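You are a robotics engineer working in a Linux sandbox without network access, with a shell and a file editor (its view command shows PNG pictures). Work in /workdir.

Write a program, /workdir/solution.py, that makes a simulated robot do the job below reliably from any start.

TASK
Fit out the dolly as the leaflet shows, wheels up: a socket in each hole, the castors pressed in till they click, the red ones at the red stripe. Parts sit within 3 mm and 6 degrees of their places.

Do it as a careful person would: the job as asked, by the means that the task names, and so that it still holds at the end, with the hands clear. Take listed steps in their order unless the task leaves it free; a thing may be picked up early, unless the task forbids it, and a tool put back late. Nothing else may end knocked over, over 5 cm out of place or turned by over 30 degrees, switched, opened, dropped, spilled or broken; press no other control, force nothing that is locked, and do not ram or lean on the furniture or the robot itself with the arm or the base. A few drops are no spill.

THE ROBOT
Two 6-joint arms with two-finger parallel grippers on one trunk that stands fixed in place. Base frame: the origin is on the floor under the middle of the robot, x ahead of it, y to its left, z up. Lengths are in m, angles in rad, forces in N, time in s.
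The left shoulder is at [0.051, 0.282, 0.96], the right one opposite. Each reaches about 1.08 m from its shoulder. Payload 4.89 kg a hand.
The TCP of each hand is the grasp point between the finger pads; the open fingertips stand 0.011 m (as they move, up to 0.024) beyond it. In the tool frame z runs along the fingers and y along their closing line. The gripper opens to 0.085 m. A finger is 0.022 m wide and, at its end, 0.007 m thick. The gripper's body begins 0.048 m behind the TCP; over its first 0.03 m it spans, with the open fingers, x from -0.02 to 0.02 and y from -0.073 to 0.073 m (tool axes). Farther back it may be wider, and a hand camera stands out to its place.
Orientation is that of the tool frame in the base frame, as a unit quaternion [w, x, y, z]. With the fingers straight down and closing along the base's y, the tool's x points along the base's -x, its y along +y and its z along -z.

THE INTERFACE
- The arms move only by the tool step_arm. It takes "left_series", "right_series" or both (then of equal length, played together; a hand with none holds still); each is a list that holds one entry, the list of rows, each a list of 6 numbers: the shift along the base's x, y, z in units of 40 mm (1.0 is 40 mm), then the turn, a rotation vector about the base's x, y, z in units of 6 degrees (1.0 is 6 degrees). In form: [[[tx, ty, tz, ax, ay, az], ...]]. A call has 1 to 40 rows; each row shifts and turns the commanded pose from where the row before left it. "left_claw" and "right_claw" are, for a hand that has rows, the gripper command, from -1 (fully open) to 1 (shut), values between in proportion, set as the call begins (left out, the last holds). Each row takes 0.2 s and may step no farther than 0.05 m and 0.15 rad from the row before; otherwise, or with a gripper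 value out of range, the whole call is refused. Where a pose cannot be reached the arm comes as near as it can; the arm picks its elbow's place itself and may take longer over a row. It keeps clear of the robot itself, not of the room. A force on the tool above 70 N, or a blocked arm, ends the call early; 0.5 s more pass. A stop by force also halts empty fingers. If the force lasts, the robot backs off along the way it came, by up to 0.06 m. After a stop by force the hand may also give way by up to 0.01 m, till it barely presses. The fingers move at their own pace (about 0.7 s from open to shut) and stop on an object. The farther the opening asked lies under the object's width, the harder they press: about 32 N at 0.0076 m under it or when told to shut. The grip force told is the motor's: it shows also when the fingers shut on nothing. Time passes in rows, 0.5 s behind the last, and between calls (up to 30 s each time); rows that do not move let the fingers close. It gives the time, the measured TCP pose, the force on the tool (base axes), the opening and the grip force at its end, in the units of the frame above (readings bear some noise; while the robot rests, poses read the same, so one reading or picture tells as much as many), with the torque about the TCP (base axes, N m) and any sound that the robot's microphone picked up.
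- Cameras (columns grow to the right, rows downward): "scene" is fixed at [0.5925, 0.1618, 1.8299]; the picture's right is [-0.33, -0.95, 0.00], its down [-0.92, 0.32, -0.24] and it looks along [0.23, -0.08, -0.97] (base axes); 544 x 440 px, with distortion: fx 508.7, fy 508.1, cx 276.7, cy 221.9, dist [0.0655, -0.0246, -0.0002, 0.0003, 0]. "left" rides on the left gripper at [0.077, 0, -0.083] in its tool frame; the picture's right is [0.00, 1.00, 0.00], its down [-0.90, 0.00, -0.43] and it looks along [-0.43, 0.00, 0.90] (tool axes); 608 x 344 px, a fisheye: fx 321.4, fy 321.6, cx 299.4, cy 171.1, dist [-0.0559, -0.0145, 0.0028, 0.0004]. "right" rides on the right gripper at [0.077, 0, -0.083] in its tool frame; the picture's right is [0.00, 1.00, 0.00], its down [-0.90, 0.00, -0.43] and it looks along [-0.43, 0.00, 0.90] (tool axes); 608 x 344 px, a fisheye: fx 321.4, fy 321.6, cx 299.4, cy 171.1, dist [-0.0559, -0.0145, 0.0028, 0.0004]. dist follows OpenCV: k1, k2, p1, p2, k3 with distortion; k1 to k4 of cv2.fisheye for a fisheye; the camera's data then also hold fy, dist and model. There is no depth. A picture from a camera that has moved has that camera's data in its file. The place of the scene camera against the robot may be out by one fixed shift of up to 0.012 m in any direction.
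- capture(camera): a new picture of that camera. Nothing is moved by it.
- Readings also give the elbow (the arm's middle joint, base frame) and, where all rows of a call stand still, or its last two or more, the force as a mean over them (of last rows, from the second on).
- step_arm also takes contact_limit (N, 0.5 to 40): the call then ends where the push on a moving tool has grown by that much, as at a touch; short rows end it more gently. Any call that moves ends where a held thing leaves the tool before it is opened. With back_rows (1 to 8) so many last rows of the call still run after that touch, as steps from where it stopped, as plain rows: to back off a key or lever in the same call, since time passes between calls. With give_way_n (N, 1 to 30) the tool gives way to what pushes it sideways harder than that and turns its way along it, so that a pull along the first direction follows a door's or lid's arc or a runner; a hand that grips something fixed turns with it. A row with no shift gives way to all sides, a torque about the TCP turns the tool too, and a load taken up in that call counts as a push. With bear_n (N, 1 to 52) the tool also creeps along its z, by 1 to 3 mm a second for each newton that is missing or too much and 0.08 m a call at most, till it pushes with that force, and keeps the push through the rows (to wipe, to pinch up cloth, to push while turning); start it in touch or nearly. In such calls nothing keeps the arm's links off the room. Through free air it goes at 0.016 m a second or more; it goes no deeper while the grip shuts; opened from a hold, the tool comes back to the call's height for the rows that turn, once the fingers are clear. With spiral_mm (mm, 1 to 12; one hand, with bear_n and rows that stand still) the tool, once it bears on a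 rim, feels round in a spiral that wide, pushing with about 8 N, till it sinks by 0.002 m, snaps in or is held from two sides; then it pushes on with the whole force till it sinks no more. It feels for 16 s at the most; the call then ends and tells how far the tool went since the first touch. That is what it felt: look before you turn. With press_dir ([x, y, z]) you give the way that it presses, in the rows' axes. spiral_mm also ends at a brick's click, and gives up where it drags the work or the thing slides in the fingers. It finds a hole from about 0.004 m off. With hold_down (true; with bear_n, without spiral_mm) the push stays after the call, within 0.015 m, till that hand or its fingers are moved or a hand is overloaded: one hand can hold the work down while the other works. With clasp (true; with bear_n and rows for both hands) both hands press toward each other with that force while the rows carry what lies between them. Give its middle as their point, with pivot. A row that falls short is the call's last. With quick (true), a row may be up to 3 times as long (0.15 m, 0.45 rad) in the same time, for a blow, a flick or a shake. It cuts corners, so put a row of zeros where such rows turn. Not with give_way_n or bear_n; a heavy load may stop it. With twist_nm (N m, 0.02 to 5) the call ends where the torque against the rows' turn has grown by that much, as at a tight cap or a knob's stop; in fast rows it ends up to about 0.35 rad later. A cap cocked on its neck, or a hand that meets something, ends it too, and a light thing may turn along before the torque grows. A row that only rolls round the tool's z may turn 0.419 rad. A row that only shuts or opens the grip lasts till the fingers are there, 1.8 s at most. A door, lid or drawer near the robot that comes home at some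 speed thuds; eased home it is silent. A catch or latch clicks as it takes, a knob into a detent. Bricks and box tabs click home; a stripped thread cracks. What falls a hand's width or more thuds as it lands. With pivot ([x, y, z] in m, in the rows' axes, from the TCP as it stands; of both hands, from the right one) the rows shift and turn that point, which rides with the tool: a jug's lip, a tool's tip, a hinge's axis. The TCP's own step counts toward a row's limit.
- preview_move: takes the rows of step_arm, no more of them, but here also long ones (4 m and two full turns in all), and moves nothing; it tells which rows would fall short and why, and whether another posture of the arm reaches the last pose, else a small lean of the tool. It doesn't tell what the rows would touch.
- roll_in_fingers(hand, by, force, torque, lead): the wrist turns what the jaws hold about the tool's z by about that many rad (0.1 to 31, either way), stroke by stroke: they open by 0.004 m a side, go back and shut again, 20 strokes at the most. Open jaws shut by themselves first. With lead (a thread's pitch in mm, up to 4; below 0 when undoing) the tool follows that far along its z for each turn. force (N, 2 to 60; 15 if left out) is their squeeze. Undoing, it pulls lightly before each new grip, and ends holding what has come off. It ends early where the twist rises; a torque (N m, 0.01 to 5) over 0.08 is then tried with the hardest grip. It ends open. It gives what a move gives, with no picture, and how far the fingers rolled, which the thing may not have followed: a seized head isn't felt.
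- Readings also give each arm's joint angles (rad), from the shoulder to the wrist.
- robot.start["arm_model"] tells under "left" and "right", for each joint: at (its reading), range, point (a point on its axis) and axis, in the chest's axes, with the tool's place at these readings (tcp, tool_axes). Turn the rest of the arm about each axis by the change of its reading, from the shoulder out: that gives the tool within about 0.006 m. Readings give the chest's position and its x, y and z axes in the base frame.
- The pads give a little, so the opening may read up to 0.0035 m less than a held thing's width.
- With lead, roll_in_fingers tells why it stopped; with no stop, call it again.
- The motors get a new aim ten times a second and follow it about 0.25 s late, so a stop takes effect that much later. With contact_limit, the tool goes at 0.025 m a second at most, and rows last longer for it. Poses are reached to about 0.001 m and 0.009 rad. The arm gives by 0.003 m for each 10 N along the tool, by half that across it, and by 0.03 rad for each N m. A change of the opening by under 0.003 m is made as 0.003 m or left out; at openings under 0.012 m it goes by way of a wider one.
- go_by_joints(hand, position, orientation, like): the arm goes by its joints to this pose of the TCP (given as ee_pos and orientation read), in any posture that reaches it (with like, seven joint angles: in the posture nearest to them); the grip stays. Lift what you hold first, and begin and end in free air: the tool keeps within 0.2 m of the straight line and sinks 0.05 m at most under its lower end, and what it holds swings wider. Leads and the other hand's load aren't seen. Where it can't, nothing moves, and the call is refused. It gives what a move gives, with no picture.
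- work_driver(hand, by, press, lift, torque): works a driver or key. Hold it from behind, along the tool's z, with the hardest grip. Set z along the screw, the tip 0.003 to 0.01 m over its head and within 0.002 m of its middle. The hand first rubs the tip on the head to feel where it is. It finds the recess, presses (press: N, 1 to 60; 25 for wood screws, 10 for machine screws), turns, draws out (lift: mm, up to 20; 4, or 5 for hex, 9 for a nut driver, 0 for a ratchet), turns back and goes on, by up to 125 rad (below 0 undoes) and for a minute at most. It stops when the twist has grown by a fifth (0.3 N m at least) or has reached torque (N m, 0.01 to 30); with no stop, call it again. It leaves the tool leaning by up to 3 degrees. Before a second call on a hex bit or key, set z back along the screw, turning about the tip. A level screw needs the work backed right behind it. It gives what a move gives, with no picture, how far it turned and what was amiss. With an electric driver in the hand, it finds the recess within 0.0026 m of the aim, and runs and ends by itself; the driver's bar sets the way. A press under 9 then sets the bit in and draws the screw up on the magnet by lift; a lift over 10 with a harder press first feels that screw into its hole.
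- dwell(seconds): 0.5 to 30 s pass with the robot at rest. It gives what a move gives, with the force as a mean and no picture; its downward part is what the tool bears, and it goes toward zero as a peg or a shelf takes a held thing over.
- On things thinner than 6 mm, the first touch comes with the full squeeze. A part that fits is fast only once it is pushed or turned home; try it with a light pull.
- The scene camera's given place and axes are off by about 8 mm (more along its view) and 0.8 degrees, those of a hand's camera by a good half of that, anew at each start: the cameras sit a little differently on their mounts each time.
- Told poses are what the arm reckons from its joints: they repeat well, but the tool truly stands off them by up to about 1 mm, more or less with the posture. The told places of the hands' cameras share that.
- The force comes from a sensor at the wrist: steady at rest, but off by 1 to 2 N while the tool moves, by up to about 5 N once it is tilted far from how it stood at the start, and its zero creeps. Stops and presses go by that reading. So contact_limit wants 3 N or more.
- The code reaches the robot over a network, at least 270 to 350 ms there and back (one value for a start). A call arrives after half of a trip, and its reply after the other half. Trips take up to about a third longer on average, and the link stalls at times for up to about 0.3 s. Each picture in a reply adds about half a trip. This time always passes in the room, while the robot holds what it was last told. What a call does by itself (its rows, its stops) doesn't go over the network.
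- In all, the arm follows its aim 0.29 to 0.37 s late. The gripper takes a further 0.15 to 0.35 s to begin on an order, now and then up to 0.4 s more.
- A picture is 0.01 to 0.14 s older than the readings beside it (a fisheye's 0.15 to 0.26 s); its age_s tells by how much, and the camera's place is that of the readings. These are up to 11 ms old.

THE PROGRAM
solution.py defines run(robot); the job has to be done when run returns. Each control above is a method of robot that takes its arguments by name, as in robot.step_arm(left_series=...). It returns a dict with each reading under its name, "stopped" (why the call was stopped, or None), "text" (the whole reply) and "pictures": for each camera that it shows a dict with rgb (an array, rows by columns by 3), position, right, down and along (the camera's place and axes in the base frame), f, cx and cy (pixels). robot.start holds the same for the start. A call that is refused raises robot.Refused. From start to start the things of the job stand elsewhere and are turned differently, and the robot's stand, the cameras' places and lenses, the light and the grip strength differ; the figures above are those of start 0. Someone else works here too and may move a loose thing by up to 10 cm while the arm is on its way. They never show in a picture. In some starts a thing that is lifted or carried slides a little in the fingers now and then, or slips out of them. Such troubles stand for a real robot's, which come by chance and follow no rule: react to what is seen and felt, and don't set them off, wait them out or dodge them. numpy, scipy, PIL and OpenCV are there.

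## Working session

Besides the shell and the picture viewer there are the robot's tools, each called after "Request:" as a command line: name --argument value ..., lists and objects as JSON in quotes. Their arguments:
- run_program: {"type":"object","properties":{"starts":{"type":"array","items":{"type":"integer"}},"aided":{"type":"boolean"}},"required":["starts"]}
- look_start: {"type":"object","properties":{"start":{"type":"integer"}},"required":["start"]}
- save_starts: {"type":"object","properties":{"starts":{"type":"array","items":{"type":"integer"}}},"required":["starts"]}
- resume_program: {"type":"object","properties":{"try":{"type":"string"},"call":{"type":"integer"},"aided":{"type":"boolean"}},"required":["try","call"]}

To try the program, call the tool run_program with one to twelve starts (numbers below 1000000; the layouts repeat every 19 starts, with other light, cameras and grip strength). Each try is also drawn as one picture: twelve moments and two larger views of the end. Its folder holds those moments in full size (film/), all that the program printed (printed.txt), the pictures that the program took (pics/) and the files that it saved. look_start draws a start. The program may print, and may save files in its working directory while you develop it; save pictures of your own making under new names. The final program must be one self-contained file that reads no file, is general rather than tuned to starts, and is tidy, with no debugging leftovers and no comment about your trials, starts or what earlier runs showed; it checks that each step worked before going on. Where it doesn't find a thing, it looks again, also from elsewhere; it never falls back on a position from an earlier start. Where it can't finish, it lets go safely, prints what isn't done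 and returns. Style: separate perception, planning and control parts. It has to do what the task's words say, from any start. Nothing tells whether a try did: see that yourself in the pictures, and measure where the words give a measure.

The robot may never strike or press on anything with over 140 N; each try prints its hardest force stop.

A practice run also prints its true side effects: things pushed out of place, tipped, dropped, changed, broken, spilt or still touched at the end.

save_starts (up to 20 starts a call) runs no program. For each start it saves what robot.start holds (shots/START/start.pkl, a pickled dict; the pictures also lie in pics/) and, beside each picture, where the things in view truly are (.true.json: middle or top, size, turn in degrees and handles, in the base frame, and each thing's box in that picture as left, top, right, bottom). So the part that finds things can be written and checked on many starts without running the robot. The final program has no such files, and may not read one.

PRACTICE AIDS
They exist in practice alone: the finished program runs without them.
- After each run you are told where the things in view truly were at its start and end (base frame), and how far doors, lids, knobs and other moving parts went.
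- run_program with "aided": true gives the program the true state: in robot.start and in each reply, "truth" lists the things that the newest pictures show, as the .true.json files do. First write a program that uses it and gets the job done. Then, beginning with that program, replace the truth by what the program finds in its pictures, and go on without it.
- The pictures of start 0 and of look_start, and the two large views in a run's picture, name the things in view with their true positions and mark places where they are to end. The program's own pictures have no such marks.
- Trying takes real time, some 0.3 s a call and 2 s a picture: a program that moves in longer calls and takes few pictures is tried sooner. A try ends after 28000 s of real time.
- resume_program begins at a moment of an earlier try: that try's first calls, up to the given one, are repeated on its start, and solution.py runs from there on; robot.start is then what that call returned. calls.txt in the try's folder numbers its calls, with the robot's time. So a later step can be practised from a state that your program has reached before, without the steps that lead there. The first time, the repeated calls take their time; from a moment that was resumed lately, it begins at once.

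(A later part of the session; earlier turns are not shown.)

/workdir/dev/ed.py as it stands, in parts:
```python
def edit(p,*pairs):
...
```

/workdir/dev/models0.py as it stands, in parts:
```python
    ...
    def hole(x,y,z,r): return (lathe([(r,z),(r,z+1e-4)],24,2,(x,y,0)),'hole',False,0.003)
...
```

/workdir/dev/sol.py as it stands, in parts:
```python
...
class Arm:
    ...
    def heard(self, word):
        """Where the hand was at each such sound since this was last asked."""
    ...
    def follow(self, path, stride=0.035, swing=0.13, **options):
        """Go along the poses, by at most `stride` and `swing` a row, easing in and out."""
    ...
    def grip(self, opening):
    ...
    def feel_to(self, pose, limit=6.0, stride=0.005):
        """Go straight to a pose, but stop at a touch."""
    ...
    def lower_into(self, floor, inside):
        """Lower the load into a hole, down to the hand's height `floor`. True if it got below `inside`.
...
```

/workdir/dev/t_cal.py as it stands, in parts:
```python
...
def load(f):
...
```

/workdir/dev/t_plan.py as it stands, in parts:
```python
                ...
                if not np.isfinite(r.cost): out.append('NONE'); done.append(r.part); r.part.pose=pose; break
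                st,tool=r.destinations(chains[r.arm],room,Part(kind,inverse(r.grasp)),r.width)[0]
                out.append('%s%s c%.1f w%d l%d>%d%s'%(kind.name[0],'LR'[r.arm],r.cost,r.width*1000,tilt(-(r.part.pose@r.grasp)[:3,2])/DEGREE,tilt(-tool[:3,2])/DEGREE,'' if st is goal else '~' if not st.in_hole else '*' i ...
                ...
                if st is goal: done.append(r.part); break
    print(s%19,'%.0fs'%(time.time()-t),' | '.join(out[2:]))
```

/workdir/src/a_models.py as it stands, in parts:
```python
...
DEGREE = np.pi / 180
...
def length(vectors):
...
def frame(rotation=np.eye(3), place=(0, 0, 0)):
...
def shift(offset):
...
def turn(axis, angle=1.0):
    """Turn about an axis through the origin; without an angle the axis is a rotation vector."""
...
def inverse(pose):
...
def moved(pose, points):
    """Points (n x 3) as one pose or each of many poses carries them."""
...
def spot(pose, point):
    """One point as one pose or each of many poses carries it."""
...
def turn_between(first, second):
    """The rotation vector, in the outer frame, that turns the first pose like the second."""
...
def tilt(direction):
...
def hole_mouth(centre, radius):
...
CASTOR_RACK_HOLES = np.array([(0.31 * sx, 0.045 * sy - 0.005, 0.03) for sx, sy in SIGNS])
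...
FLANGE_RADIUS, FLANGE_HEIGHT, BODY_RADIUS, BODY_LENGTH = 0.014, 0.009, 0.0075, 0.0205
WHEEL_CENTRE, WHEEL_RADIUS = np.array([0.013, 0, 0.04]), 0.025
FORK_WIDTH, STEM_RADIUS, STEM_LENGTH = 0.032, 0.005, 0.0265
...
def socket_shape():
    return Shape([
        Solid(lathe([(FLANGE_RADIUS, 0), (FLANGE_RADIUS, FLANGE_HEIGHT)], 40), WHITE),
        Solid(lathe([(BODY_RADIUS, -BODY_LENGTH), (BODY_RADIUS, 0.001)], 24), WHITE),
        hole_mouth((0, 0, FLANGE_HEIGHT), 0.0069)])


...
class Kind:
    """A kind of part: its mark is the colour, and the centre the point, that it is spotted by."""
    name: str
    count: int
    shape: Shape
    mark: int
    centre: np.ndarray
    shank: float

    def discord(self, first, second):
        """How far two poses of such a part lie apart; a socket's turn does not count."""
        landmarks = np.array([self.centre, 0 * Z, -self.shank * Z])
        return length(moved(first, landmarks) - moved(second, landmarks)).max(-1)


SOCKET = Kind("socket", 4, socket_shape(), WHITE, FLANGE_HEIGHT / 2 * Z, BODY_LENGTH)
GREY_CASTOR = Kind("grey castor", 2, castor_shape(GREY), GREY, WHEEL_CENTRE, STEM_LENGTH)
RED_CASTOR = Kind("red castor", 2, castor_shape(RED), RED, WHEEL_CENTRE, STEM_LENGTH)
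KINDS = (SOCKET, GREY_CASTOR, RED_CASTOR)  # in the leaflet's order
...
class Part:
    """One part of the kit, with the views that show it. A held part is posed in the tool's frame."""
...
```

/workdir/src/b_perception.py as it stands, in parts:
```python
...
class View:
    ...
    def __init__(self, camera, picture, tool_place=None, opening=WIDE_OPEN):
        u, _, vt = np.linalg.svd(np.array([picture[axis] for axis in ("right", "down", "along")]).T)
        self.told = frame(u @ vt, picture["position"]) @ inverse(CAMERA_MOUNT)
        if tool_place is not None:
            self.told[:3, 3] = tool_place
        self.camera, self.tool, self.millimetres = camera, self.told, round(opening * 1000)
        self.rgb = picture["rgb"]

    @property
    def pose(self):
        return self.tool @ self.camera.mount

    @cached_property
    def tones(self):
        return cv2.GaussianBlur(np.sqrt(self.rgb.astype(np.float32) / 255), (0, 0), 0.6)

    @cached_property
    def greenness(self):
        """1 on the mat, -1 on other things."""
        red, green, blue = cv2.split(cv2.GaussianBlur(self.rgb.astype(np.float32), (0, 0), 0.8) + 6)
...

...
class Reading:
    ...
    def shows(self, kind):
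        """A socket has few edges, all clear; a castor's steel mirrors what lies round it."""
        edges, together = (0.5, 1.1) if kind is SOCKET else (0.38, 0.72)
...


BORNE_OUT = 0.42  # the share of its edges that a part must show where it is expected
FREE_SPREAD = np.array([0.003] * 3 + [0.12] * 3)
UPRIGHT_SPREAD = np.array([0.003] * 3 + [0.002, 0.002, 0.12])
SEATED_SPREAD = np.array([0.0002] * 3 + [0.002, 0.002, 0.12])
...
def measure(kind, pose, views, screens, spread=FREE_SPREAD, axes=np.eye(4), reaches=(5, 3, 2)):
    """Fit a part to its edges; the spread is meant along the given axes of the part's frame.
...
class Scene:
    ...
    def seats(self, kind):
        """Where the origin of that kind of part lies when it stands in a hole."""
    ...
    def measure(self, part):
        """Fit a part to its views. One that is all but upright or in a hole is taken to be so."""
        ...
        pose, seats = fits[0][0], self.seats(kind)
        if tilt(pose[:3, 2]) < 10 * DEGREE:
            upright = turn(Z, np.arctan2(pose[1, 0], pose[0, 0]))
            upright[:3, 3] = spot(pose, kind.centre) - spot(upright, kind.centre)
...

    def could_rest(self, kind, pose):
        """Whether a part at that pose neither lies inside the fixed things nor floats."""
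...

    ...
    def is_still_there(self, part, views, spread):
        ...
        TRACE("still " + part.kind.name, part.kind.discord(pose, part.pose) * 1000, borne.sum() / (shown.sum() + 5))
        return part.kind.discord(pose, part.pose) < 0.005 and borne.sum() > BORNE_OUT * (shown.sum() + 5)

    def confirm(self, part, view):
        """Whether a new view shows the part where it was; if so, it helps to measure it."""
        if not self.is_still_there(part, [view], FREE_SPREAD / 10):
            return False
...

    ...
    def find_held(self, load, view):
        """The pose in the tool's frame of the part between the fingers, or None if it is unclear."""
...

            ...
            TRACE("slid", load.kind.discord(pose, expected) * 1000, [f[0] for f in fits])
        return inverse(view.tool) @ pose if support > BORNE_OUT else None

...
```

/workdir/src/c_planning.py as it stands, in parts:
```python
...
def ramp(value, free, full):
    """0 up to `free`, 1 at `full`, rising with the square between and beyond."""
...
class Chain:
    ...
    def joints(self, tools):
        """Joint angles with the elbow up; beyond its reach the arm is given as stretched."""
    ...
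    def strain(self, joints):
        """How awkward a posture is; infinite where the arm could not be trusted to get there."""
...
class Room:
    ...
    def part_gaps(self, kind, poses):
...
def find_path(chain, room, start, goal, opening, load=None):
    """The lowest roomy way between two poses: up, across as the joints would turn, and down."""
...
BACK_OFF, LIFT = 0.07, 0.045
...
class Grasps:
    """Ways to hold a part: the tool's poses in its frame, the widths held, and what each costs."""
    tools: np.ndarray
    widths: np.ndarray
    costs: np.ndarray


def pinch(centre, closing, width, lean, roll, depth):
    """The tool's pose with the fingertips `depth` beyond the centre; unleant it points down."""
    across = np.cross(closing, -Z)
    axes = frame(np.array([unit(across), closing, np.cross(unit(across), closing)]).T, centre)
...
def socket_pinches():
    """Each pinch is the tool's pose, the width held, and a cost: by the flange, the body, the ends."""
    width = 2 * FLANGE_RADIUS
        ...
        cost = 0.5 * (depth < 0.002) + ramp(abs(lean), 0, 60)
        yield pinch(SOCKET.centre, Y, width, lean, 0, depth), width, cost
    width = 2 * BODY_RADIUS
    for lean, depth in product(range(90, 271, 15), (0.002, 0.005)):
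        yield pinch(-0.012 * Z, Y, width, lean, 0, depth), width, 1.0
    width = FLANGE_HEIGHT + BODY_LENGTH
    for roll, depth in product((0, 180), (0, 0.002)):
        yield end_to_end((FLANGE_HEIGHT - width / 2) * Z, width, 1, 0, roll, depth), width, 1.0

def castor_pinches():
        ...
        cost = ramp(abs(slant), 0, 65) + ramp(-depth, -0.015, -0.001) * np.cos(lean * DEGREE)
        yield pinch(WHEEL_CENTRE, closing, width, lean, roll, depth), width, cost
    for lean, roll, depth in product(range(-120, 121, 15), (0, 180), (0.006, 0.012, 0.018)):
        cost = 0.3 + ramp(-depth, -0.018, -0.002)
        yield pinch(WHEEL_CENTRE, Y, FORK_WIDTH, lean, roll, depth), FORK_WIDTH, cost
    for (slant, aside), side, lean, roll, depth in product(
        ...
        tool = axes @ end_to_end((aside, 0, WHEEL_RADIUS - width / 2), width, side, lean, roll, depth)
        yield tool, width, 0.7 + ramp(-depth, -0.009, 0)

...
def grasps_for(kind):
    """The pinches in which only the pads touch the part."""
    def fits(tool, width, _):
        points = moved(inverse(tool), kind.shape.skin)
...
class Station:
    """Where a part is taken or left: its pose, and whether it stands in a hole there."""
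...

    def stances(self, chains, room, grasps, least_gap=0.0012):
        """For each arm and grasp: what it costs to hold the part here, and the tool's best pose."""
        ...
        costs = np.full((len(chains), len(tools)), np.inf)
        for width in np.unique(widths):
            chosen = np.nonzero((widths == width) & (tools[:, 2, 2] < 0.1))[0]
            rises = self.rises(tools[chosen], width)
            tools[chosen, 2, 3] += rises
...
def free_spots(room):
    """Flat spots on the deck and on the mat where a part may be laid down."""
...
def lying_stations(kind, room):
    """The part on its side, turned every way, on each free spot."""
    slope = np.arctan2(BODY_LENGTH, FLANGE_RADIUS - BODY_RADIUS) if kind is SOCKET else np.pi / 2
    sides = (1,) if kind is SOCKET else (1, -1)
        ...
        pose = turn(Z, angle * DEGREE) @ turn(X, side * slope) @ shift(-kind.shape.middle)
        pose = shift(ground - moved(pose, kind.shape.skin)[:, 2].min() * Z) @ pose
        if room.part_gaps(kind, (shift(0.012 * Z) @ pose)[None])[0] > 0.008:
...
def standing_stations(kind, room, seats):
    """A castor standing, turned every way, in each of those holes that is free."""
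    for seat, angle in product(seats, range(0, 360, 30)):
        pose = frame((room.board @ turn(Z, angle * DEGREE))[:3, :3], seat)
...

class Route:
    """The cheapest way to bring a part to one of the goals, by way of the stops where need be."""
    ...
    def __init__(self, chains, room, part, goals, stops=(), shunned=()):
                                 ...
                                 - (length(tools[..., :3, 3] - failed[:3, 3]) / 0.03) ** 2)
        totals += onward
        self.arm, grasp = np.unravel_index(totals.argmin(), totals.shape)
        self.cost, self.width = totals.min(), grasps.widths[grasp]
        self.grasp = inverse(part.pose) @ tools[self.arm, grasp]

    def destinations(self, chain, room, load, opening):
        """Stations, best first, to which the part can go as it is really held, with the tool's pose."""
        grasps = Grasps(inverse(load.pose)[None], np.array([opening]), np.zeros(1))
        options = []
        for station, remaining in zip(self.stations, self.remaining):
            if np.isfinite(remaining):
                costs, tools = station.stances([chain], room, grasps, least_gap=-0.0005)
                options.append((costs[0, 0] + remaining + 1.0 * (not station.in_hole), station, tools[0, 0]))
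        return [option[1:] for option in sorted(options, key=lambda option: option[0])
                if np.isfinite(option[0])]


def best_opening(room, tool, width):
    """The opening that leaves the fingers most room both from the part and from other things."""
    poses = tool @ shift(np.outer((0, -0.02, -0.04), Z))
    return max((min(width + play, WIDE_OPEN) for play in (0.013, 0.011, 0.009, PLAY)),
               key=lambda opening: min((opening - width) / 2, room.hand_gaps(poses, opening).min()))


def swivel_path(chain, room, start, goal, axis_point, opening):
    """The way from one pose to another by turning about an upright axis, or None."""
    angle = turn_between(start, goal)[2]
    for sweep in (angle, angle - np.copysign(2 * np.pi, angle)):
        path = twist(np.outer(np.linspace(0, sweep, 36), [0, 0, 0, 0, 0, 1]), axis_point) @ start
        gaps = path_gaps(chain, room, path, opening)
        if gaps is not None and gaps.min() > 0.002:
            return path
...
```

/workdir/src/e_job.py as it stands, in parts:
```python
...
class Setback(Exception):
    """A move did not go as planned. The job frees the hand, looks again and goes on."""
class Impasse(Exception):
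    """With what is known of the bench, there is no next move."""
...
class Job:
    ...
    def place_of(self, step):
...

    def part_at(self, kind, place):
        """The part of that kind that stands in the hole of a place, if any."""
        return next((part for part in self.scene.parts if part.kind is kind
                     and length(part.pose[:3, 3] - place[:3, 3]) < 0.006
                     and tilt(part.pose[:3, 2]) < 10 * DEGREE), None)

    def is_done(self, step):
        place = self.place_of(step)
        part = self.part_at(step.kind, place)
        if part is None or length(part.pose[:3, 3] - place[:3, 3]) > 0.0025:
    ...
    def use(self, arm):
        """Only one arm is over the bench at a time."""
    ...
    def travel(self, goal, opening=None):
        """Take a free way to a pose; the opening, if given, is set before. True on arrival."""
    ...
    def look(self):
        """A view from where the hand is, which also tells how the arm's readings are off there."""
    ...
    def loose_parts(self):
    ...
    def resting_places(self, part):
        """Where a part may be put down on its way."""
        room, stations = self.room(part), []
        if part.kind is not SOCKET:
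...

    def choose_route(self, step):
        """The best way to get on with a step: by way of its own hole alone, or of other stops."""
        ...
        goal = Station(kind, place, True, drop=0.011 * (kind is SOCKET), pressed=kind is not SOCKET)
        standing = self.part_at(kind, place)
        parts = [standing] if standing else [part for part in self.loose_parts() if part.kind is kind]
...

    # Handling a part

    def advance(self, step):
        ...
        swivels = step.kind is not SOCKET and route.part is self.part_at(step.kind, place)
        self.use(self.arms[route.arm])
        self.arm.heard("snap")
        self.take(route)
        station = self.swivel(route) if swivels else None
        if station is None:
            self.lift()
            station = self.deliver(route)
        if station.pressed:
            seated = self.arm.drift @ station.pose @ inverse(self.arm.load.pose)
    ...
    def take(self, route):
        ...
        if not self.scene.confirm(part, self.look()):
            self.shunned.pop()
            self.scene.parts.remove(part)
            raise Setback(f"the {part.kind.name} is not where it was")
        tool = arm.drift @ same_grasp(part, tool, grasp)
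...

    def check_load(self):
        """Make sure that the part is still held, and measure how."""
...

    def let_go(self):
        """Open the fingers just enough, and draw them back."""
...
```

View /workdir/v/a.png

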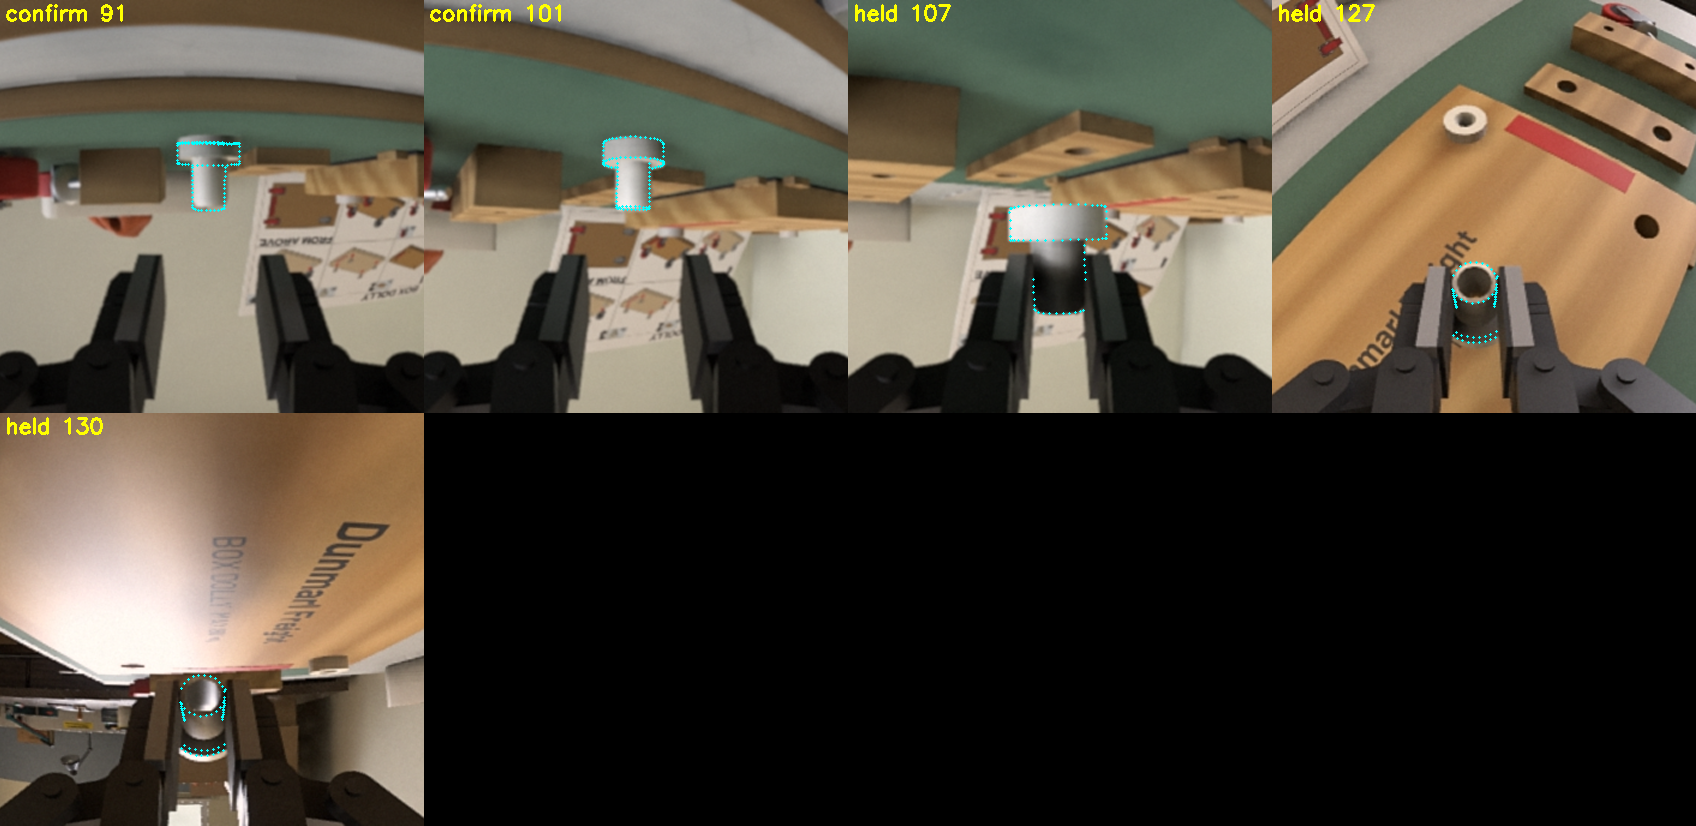

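```bash
cd /workdir; python - <<'EOF'
import sys; sys.path.insert(0,'dev')
from ed import edit
edit('src/a_models.py',
 ('''        hole_mouth((0, 0, FLANGE_HEIGHT), 0.0069)])''','''        hole_mouth((0, 0, FLANGE_HEIGHT), 0.0069),
        hole_mouth((0, 0, -BODY_LENGTH - 0.0001), 0.006)])'''),
 ('''    shank: float
''','''    shank: float
    least_support: float  # the share of its edges that shows at the least; steel mirrors its setting
'''),
 ('FLANGE_HEIGHT / 2 * Z, BODY_LENGTH)','FLANGE_HEIGHT / 2 * Z, BODY_LENGTH, 0.48)'),
 ('GREY, WHEEL_CENTRE, STEM_LENGTH)','GREY, WHEEL_CENTRE, STEM_LENGTH, 0.37)'),
 ('RED, WHEEL_CENTRE, STEM_LENGTH)','RED, WHEEL_CENTRE, STEM_LENGTH, 0.37)'),
)
edit('src/b_perception.py',
 (('        """A socket has few edges','FREE_SPREAD ='),'''        return (self.edges > kind.least_support and self.colours > 0.1
                and self.edges + self.colours > (1.1 if kind is SOCKET else 0.72))


'''),
 (('''        if tilt(pose[:3, 2]) < 10 * DEGREE:
            upright''','    def could_rest'),'''        if abs(pose[2, 2]) > np.cos(10 * DEGREE):
            upright = turn(np.cross(pose[:3, 2], Z) * np.sign(pose[2, 2])) @ pose
            upright[:3, 3] += spot(pose, kind.centre) - spot(upright, kind.centre)
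            seat, spread = seats[length(seats - upright[:3, 3]).argmin()], UPRIGHT_SPREAD
            if length(seat - upright[:3, 3]) < 0.005:
                upright[:3, 3], spread = seat, SEATED_SPREAD
            fits.append(measure(kind, upright, part.views, screens, spread))
        part.pose = fits[-1 if fits[-1][2].sum() > 0.78 * fits[0][2].sum() else 0][0]

'''),
 ('''        return part.kind.discord(pose, part.pose) < 0.005 and borne.sum() > BORNE_OUT * (shown.sum() + 5)''',
  '''        return (part.kind.discord(pose, part.pose) < 0.005
                and borne.sum() > part.kind.least_support * (shown.sum() + 5))'''),
 ('[view], FREE_SPREAD / 10)','[view], FREE_SPREAD / 6)'),
 ('support > BORNE_OUT else','support > 0.42 else'),
)
edit('src/c_planning.py',
 ('''    """Ways to hold a part: the tool's poses in its frame, the widths held, and what each costs."""
    tools: np.ndarray
    widths: np.ndarray
    costs: np.ndarray
''','''    """Ways to hold a part: the tool's poses in its frame, the widths held, and what each costs.

    Only in an exact grasp does the camera see enough of the part to steer it into a hole.
    """
    tools: np.ndarray
    widths: np.ndarray
    costs: np.ndarray
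    exact: np.ndarray
'''),
 ('''"""Each pinch is the tool's pose, the width held, and a cost: by the flange, the body, the ends."""''','"""By the flange, by the body, and by the two ends."""'),
 ('lean, 0, depth), width, cost','lean, 0, depth), width, cost, True'),
 ('lean, 0, depth), width, 1.0','lean, 0, depth), width, 1.0, False'),
 ('1, 0, roll, depth), width, 1.0','1, 0, roll, depth), width, 1.0, False'),
 ('closing, width, lean, roll, depth), width, cost','closing, width, lean, roll, depth), width, cost, True'),
 ('FORK_WIDTH, cost','FORK_WIDTH, cost, False'),
 ('ramp(-depth, -0.009, 0)','ramp(-depth, -0.009, 0), False'),
 ('def fits(tool, width, _):','def fits(tool, width, *_):'),
 ('''        for width in np.unique(widths):
            chosen = np.nonzero((widths == width) & (tools[:, 2, 2] < 0.1))[0]
''','''        usable = np.repeat(grasps.exact | (not self.in_hole), len(poses)) & (tools[:, 2, 2] < 0.1)
        for width in np.unique(widths[usable]):
            chosen = np.nonzero(usable & (widths == width))[0]
'''),
 (('    slope = np.arctan2(BODY_LENGTH','        pose = shift(ground'),'''    slopes = (72, 96) if kind is SOCKET else (90, -90)
    for ground, slope, angle in product(free_spots(room)[:3], slopes, range(0, 360, 45)):
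        pose = turn(Z, angle * DEGREE) @ turn(X, slope * DEGREE) @ shift(-kind.shape.middle)
'''),
 (('        totals += onward','def best_opening'),'''        totals += onward
        choices = list(zip(*np.unravel_index(np.argsort(totals, axis=None)[:20], totals.shape)))
        turnable = ((arm, k) for arm, k in choices if totals[arm, k] < totals.min() + 1.5
                    and np.isfinite(costs[0, arm, k]) and goals[0].shares_hole_with(part.pose)
                    and swivel_path(chains[arm], room, tools[arm, k], goals[0].pose @ grasps.tools[k],
                                    part.pose[:3, 3], grasps.widths[k]) is not None)
        self.arm, k = next(turnable, choices[0])
        self.cost, self.width, self.exact = totals.min(), grasps.widths[k], grasps.exact[k]
        self.grasp = inverse(part.pose) @ tools[self.arm, k]

    def destinations(self, chain, room, load):
        """Where the part can go as it is really held, best first: (cost, station, the tool's pose)."""
        grasps = Grasps(*map(np.array, ([inverse(load.pose)], [self.width], [0], [self.exact])))
        options = []
        for station, remaining in zip(self.stations, self.remaining):
            if np.isfinite(remaining):
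                costs, tools = station.stances([chain], room, grasps, least_gap=-0.0005)
                options.append((costs[0, 0] + remaining + (not station.in_hole), station, tools[0, 0]))
        return sorted((option for option in options if np.isfinite(option[0])), key=lambda option: option[0])


def hinders(part, kind, place):
    """Whether a part lies where one of that kind has to come down to its place."""
    way = moved(shift(np.outer((0, 0.02, 0.04), Z)) @ place, kind.shape.skin).reshape(-1, 3)
    return cKDTree(way).query(moved(part.pose, part.kind.shape.skin))[0].min() < 0.008


'''),
 ('''    def stances(self, chains''','''    def shares_hole_with(self, pose):
        return (self.in_hole and length(pose[:3, 3] - self.pose[:3, 3]) < 0.006
                and tilt(pose[:3, 2]) < 10 * DEGREE)

    def stances(self, chains'''),
 ('''        if gaps is not None and gaps.min() > 0.002:''','''        if gaps is not None and gaps.min() > 0.002 and np.isfinite(chain.strain(chain.joints(path))).all():'''),
)
edit('src/e_job.py',
 (('    def part_at(self','    def is_done'),'''    def part_at(self, kind, place):
        """The part of that kind that stands in the hole of a place, if any."""
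        return next((part for part in self.scene.parts if part.kind is kind
                     and Station(kind, place, in_hole=True).shares_hole_with(part.pose)), None)

'''),
 (('        standing = self.part_at(kind, place)','    # Handling a part'),'''        standing, loose = self.part_at(kind, place), self.loose_parts()
        wanted = [standing] if standing else [part for part in loose if part.kind is kind]
        parts = [part for part in wanted
                 if not any(other is not part and hinders(other, kind, place) for other in loose)]
        for roundabout, good_enough in ((False, 4), (True, np.inf)):
            routes = []
            for part in parts:
                stops = standing_stations(kind, self.room(part), [place[:3, 3]])
                routes.append(self.route(part, [goal], stops + (self.resting_places(part) if roundabout else [])))
            routes = [route for route in routes if route.cost < good_enough]
            if routes:
                return min(routes, key=lambda route: route.cost + 5 * length(route.part.centre - place[:3, 3]))
        route = self.route_to_clear([place[:3, 3]] + [part.centre for part in wanted],
                                    [part for part in loose if part not in parts])
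        if route is None:
            raise Impasse(f"a {kind.name} " + ("cannot be brought to its place" if wanted else "is not to be seen"))
        return route

    def route_to_clear(self, spots, parts):
        """A way to move off one of the parts that lies near one of the spots, if there is any."""
        for place, part in sorted(product(spots, parts), key=lambda pair: length(pair[0] - pair[1].centre)):
            if length(part.centre - place) < 0.1:
                goals = [station for station in self.resting_places(part)
                         if all(length(station.pose[:3, 3] - other) > 0.115 for other in spots)]
                route = self.route(part, goals, []) if goals else None
                if route is not None and np.isfinite(route.cost):
                    return route
        return None

'''),
 (('        room, stations = self.room(part), []','    def choose_route'),'''        room, holes = self.room(part), moved(self.scene.board, CASTOR_RACK_HOLES)
        return standing_stations(part.kind, room, holes) + list(lying_stations(part.kind, room))

'''),
 (('        place = self.place_of(step)\n        swivels','        if station.pressed:'),'''        self.use(self.arms[route.arm])
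        self.arm.heard("snap")
        self.take(route)
        station = self.swivel(route)
        if station is None:
            self.lift(route)
            station = self.deliver(route)
'''),
 ('''            self.shunned.pop()
            self.scene.parts.remove(part)
            raise Setback(f"the {part.kind.name} is not where''','''            self.scene.parts.remove(part)
            raise Setback(f"the {part.kind.name} is not where'''),
 (('    def check_load(self):','    def let_go'),'''    def check_load(self, route):
        """Make sure that the part is still held and, where the grasp lets it show, measure how."""
        arm = self.arm
        self.trouble_spot = arm.pose[:3, 3]
        arm.grip(0)
        if not arm.holds:
            raise Setback(f"the {arm.load.kind.name} has left the fingers")
        if route.exact:
            pose = self.scene.find_held(arm.load, self.look())
            if pose is None:
                raise Setback(f"it does not show how the {arm.load.kind.name} is held")
            arm.load.pose = pose

    def lift(self, route):
        top = shift(LIFT * Z) @ self.arm.pose
        for _ in range(3):
            free = self.arm.feel_to(top, 12)
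            self.check_load(route)
            if free:
                return
        raise Setback(f"the {self.arm.load.kind.name} does not come free")

    def swivel(self, route):
        """Turn a castor that stands in its socket toward its final direction, if the arm can.

        Gives the station that it has been turned to, or None.
        """
        arm, goal, room = self.arm, route.goals[0], self.room()
        if not (goal.pressed and goal.shares_hole_with(route.part.pose)):
            return None

        def way_to(station):
            wanted = arm.drift @ station.pose @ inverse(arm.load.pose)
            return swivel_path(arm.chain, room, arm.pose, wanted, spot(arm.drift, goal.pose[:3, 3]), arm.opening)

        options = route.destinations(arm.chain, room, arm.load)
        station = next((station for cost, station, _ in options if goal.shares_hole_with(station.pose)
                        and (station is goal or cost < options[0][0] + 0.8) and way_to(station) is not None), None)
        for _ in range(3):
            path = None if station is None else way_to(station)
            if path is None:
                return None
            arm.follow(path, stride=0.01, swing=0.1)
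            self.check_load(route)
            if abs(turn_between(arm.pose @ arm.load.pose, arm.drift @ station.pose)[2]) < 2 * DEGREE:
                return station
        raise Setback("the castor does not turn as it should")

    def hover_over_station(self, route):
        """Carry the part to just above the best station for it.

        Gives the station and the pose in which the part is to be let go there.
        """
        arm, kind = self.arm, self.arm.load.kind
        for _ in range(4):
            room = self.room()
            for _, station, tool in route.destinations(arm.chain, room, arm.load)[:6]:
                if find_path(arm.chain, room, arm.pose, station.hover @ tool, arm.opening, arm.load) is not None:
                    break
            else:
                break
            pose = tool @ arm.load.pose
            arrived = self.travel(station.hover @ tool)
            self.check_load(route)
            if arrived and kind.discord(tool @ arm.load.pose, pose) < 0.004:
                return station, pose
        raise Setback(f"the {kind.name} cannot be put in as it is held")

    def deliver(self, route):
        """Carry the part to a station, and lower it there."""
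        arm, kind = self.arm, self.arm.load.kind
        for _ in range(3):
            station, pose = self.hover_over_station(route)
            tool = arm.drift @ pose @ inverse(arm.load.pose)
            arm.feel_to(shift(-0.006 * Z) @ station.hover @ tool)
            if not station.in_hole:
                arm.feel_to(shift(-0.003 * Z) @ tool, 4, 0.0025)
                return station
            inside = tool[2, 3] + station.pose[2, 3] - pose[2, 3] + kind.shank - 0.008
            if arm.lower_into(tool[2, 3], inside):
                return station
            arm.feel_to(shift(((station.hover @ tool)[2, 3] - arm.height) * Z) @ arm.pose, 12)
            self.check_load(route)
        raise Setback(f"the {kind.name} does not go into its hole")

'''),
)
edit('src/c_planning.py',
 ('''    def shares_hole_with(self''','''    @property
    def hover(self):
        """The shift from here to where the part is clear of the hole or the ground."""
        return shift(((self.kind.shank if self.in_hole else 0.012) + 0.012) * Z)

    def shares_hole_with(self'''),
 (('    for seat, angle in product(seats','class Route'),'''    poses = [frame((room.board @ turn(Z, angle * DEGREE))[:3, :3], seat)
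             for seat, angle in product(seats, range(0, 360, 30)) if kind is not SOCKET]
    return [Station(kind, pose, in_hole=True) for pose in poses
            if room.part_gaps(kind, (shift((kind.shank + 0.008) * Z) @ pose)[None])[0] > 0.005]


'''),
 ('and goals[0].shares_hole_with(part.pose)\n','and goals[0].pressed\n                    and goals[0].shares_hole_with(part.pose)\n'),
)
edit('dev/t_plan.py',
 ("st,tool=r.destinations(chains[r.arm],room,Part(kind,inverse(r.grasp)),r.width)[0]","""opts=r.destinations(chains[r.arm],room,Part(kind,inverse(r.grasp))); _,st,tool=opts[0]; sw=''
                if goal.pressed and goal.shares_hole_with(r.part.pose):
                    o=next((o for o in opts if goal.shares_hole_with(o[1].pose) and (o[1] is goal or o[0]<opts[0][0]+0.8) and swivel_path(chains[r.arm],room,r.part.pose@r.grasp,o[2],pose[:3,3],r.width) is not None),None)
                    sw='LIFT' if o is None else ''
                    if o: _,st,tool=o
                out.append(sw) if sw else None"""),
 ("print(s%19,'%.0fs'%(time.time()-t),' | '.join(out[2:]))","print(s%19,'%.0fs'%(time.time()-t),'|'.join(out[4:]).replace(' w50',''))"))
EOF
./build.sh dev/hook.py; cd dev; python t_plan.py
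```

```text
socket 102 (array([0.01, 0.03, 0.03]), array([22, 76,  4]))
grey castor 658 (array([0.03, 0.05, 0.07, 0.07, 0.07]), array([ 90, 456,  32,  40,  40]))
red castor 438 (array([0.03, 0.05, 0.07, 0.07, 0.07]), array([ 78, 248,  32,  40,  40]))
0 6s gL c0.0 l14>15|gL c1.9 l15>75*|gL c0.0 l0>0|rR c2.7 l45>52#|rR c0.1 l29>30|rR c1.8 l31>59*|rR c0.0 l0>0
1 14s gL c4.5 l1>89#|gL c2.8 l30>29*|gL c0.6 l33>33|gL c3.7 l1>89#|gL c0.2 l0>0|rR c3.5 l30>61*|rR c1.0 l33>33|rR c3.1 l2>89*|rR c0.0 l0>0
2 8s gL c0.0 l14>14|gL c2.2 l17>89*|gL c0.0 l0>0|rR c3.3 l30>60*|rR c0.9 l21>21|rR c3.3 l60>33*|rR c0.0 l0>0
4 20s gL c3.8 l60>64*|gL c0.1 l21>21|gL c5.7 w65 l1>0~|gL c1.8 l29>59*|gL c0.0 l14>15|rR c4.9 l1>0~|rL c2.1 l44>45*|rR c0.1 l21>21|rR c5.8 w72 l1>0~|rR c1.8 l29>59*|rR c0.0 l0>0
6 12s gL c2.0 l30>61*|gL c0.1 l14>15|gL c1.9 l16>74*|gL c0.0 l0>0|rR c2.2 l31>61*|rR c0.3 l14>14|rR c5.3 l1>0~|rL c1.8 l29>59*|rR c0.0 l0>0
8 10s gL c0.0 l14>15|gL c5.7 w71 l1>0~|gL c1.8 l29>59*|gL c0.0 l0>0|rR c0.1 l15>21|rR c2.0 l30>59*|rR c0.0 l0>0
11 17s gL c2.5 l16>79#|gL c0.0 l15>15|gL c5.8 w72 l11>0~|gL c1.8 l29>59*|gL c0.0 l0>0|rR c0.0 l23>15|rR c5.7 w65 l0>0~|rR c1.8 l29>59*|rR c0.0 l0>0
12 8s gL c0.0 l14>14|gL c2.7 l22>75*|gL c0.0 l0>0|rR c2.5 l30>61*|rR c0.1 l0>0|rR c2.6 l0>89*|rR c0.1 l21>21
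14 13s gL c2.0 l31>60*|gL c0.1 l14>15|NONE|rR c2.2 l30>59*|rR c0.4 l15>14|rR c1.5 l45>45
15 12s gL c0.1 l21>21|gL c2.0 l16>74*|gL c0.0 l0>0|rR c5.5 w72 l8>29~|rR c1.3 l44>45|rR c5.8 w72 l14>15~|rR c1.8 l29>59*|rR c0.0 l0>0
16 6s gL c0.0 l14>14|gL c1.8 l30>59*|gL c0.0 l14>15|rR c0.1 l9>21|rR c1.9 l15>74*|rR c0.0 l0>0
```

```bash
cd /workdir; ls; wc -l src/*.py; cat build.sh; ls runs | tail -20
```

```text
build.sh
dev
pics
runs
shots
solution.py
src
start0
v
  371 src/a_models.py
  619 src/b_perception.py
  432 src/c_planning.py
  143 src/d_control.py
  421 src/e_job.py
 1986 total
#!/bin/sh
# joins the modules into solution.py; extra files given as arguments are appended
cd /workdir
cat src/[a-e]_*.py > dev/sol.py
cat dev/sol.py "$@" > solution.py
009_start57
009_start58
010_start59
010_start61
010_start63
010_start65
010_start68
010_start69
010_start71
010_start72
010_start73
011_start9
012_start9
013_start9
014_start30
014_start39
014_start53
014_start9
015_start39
016_start39
```

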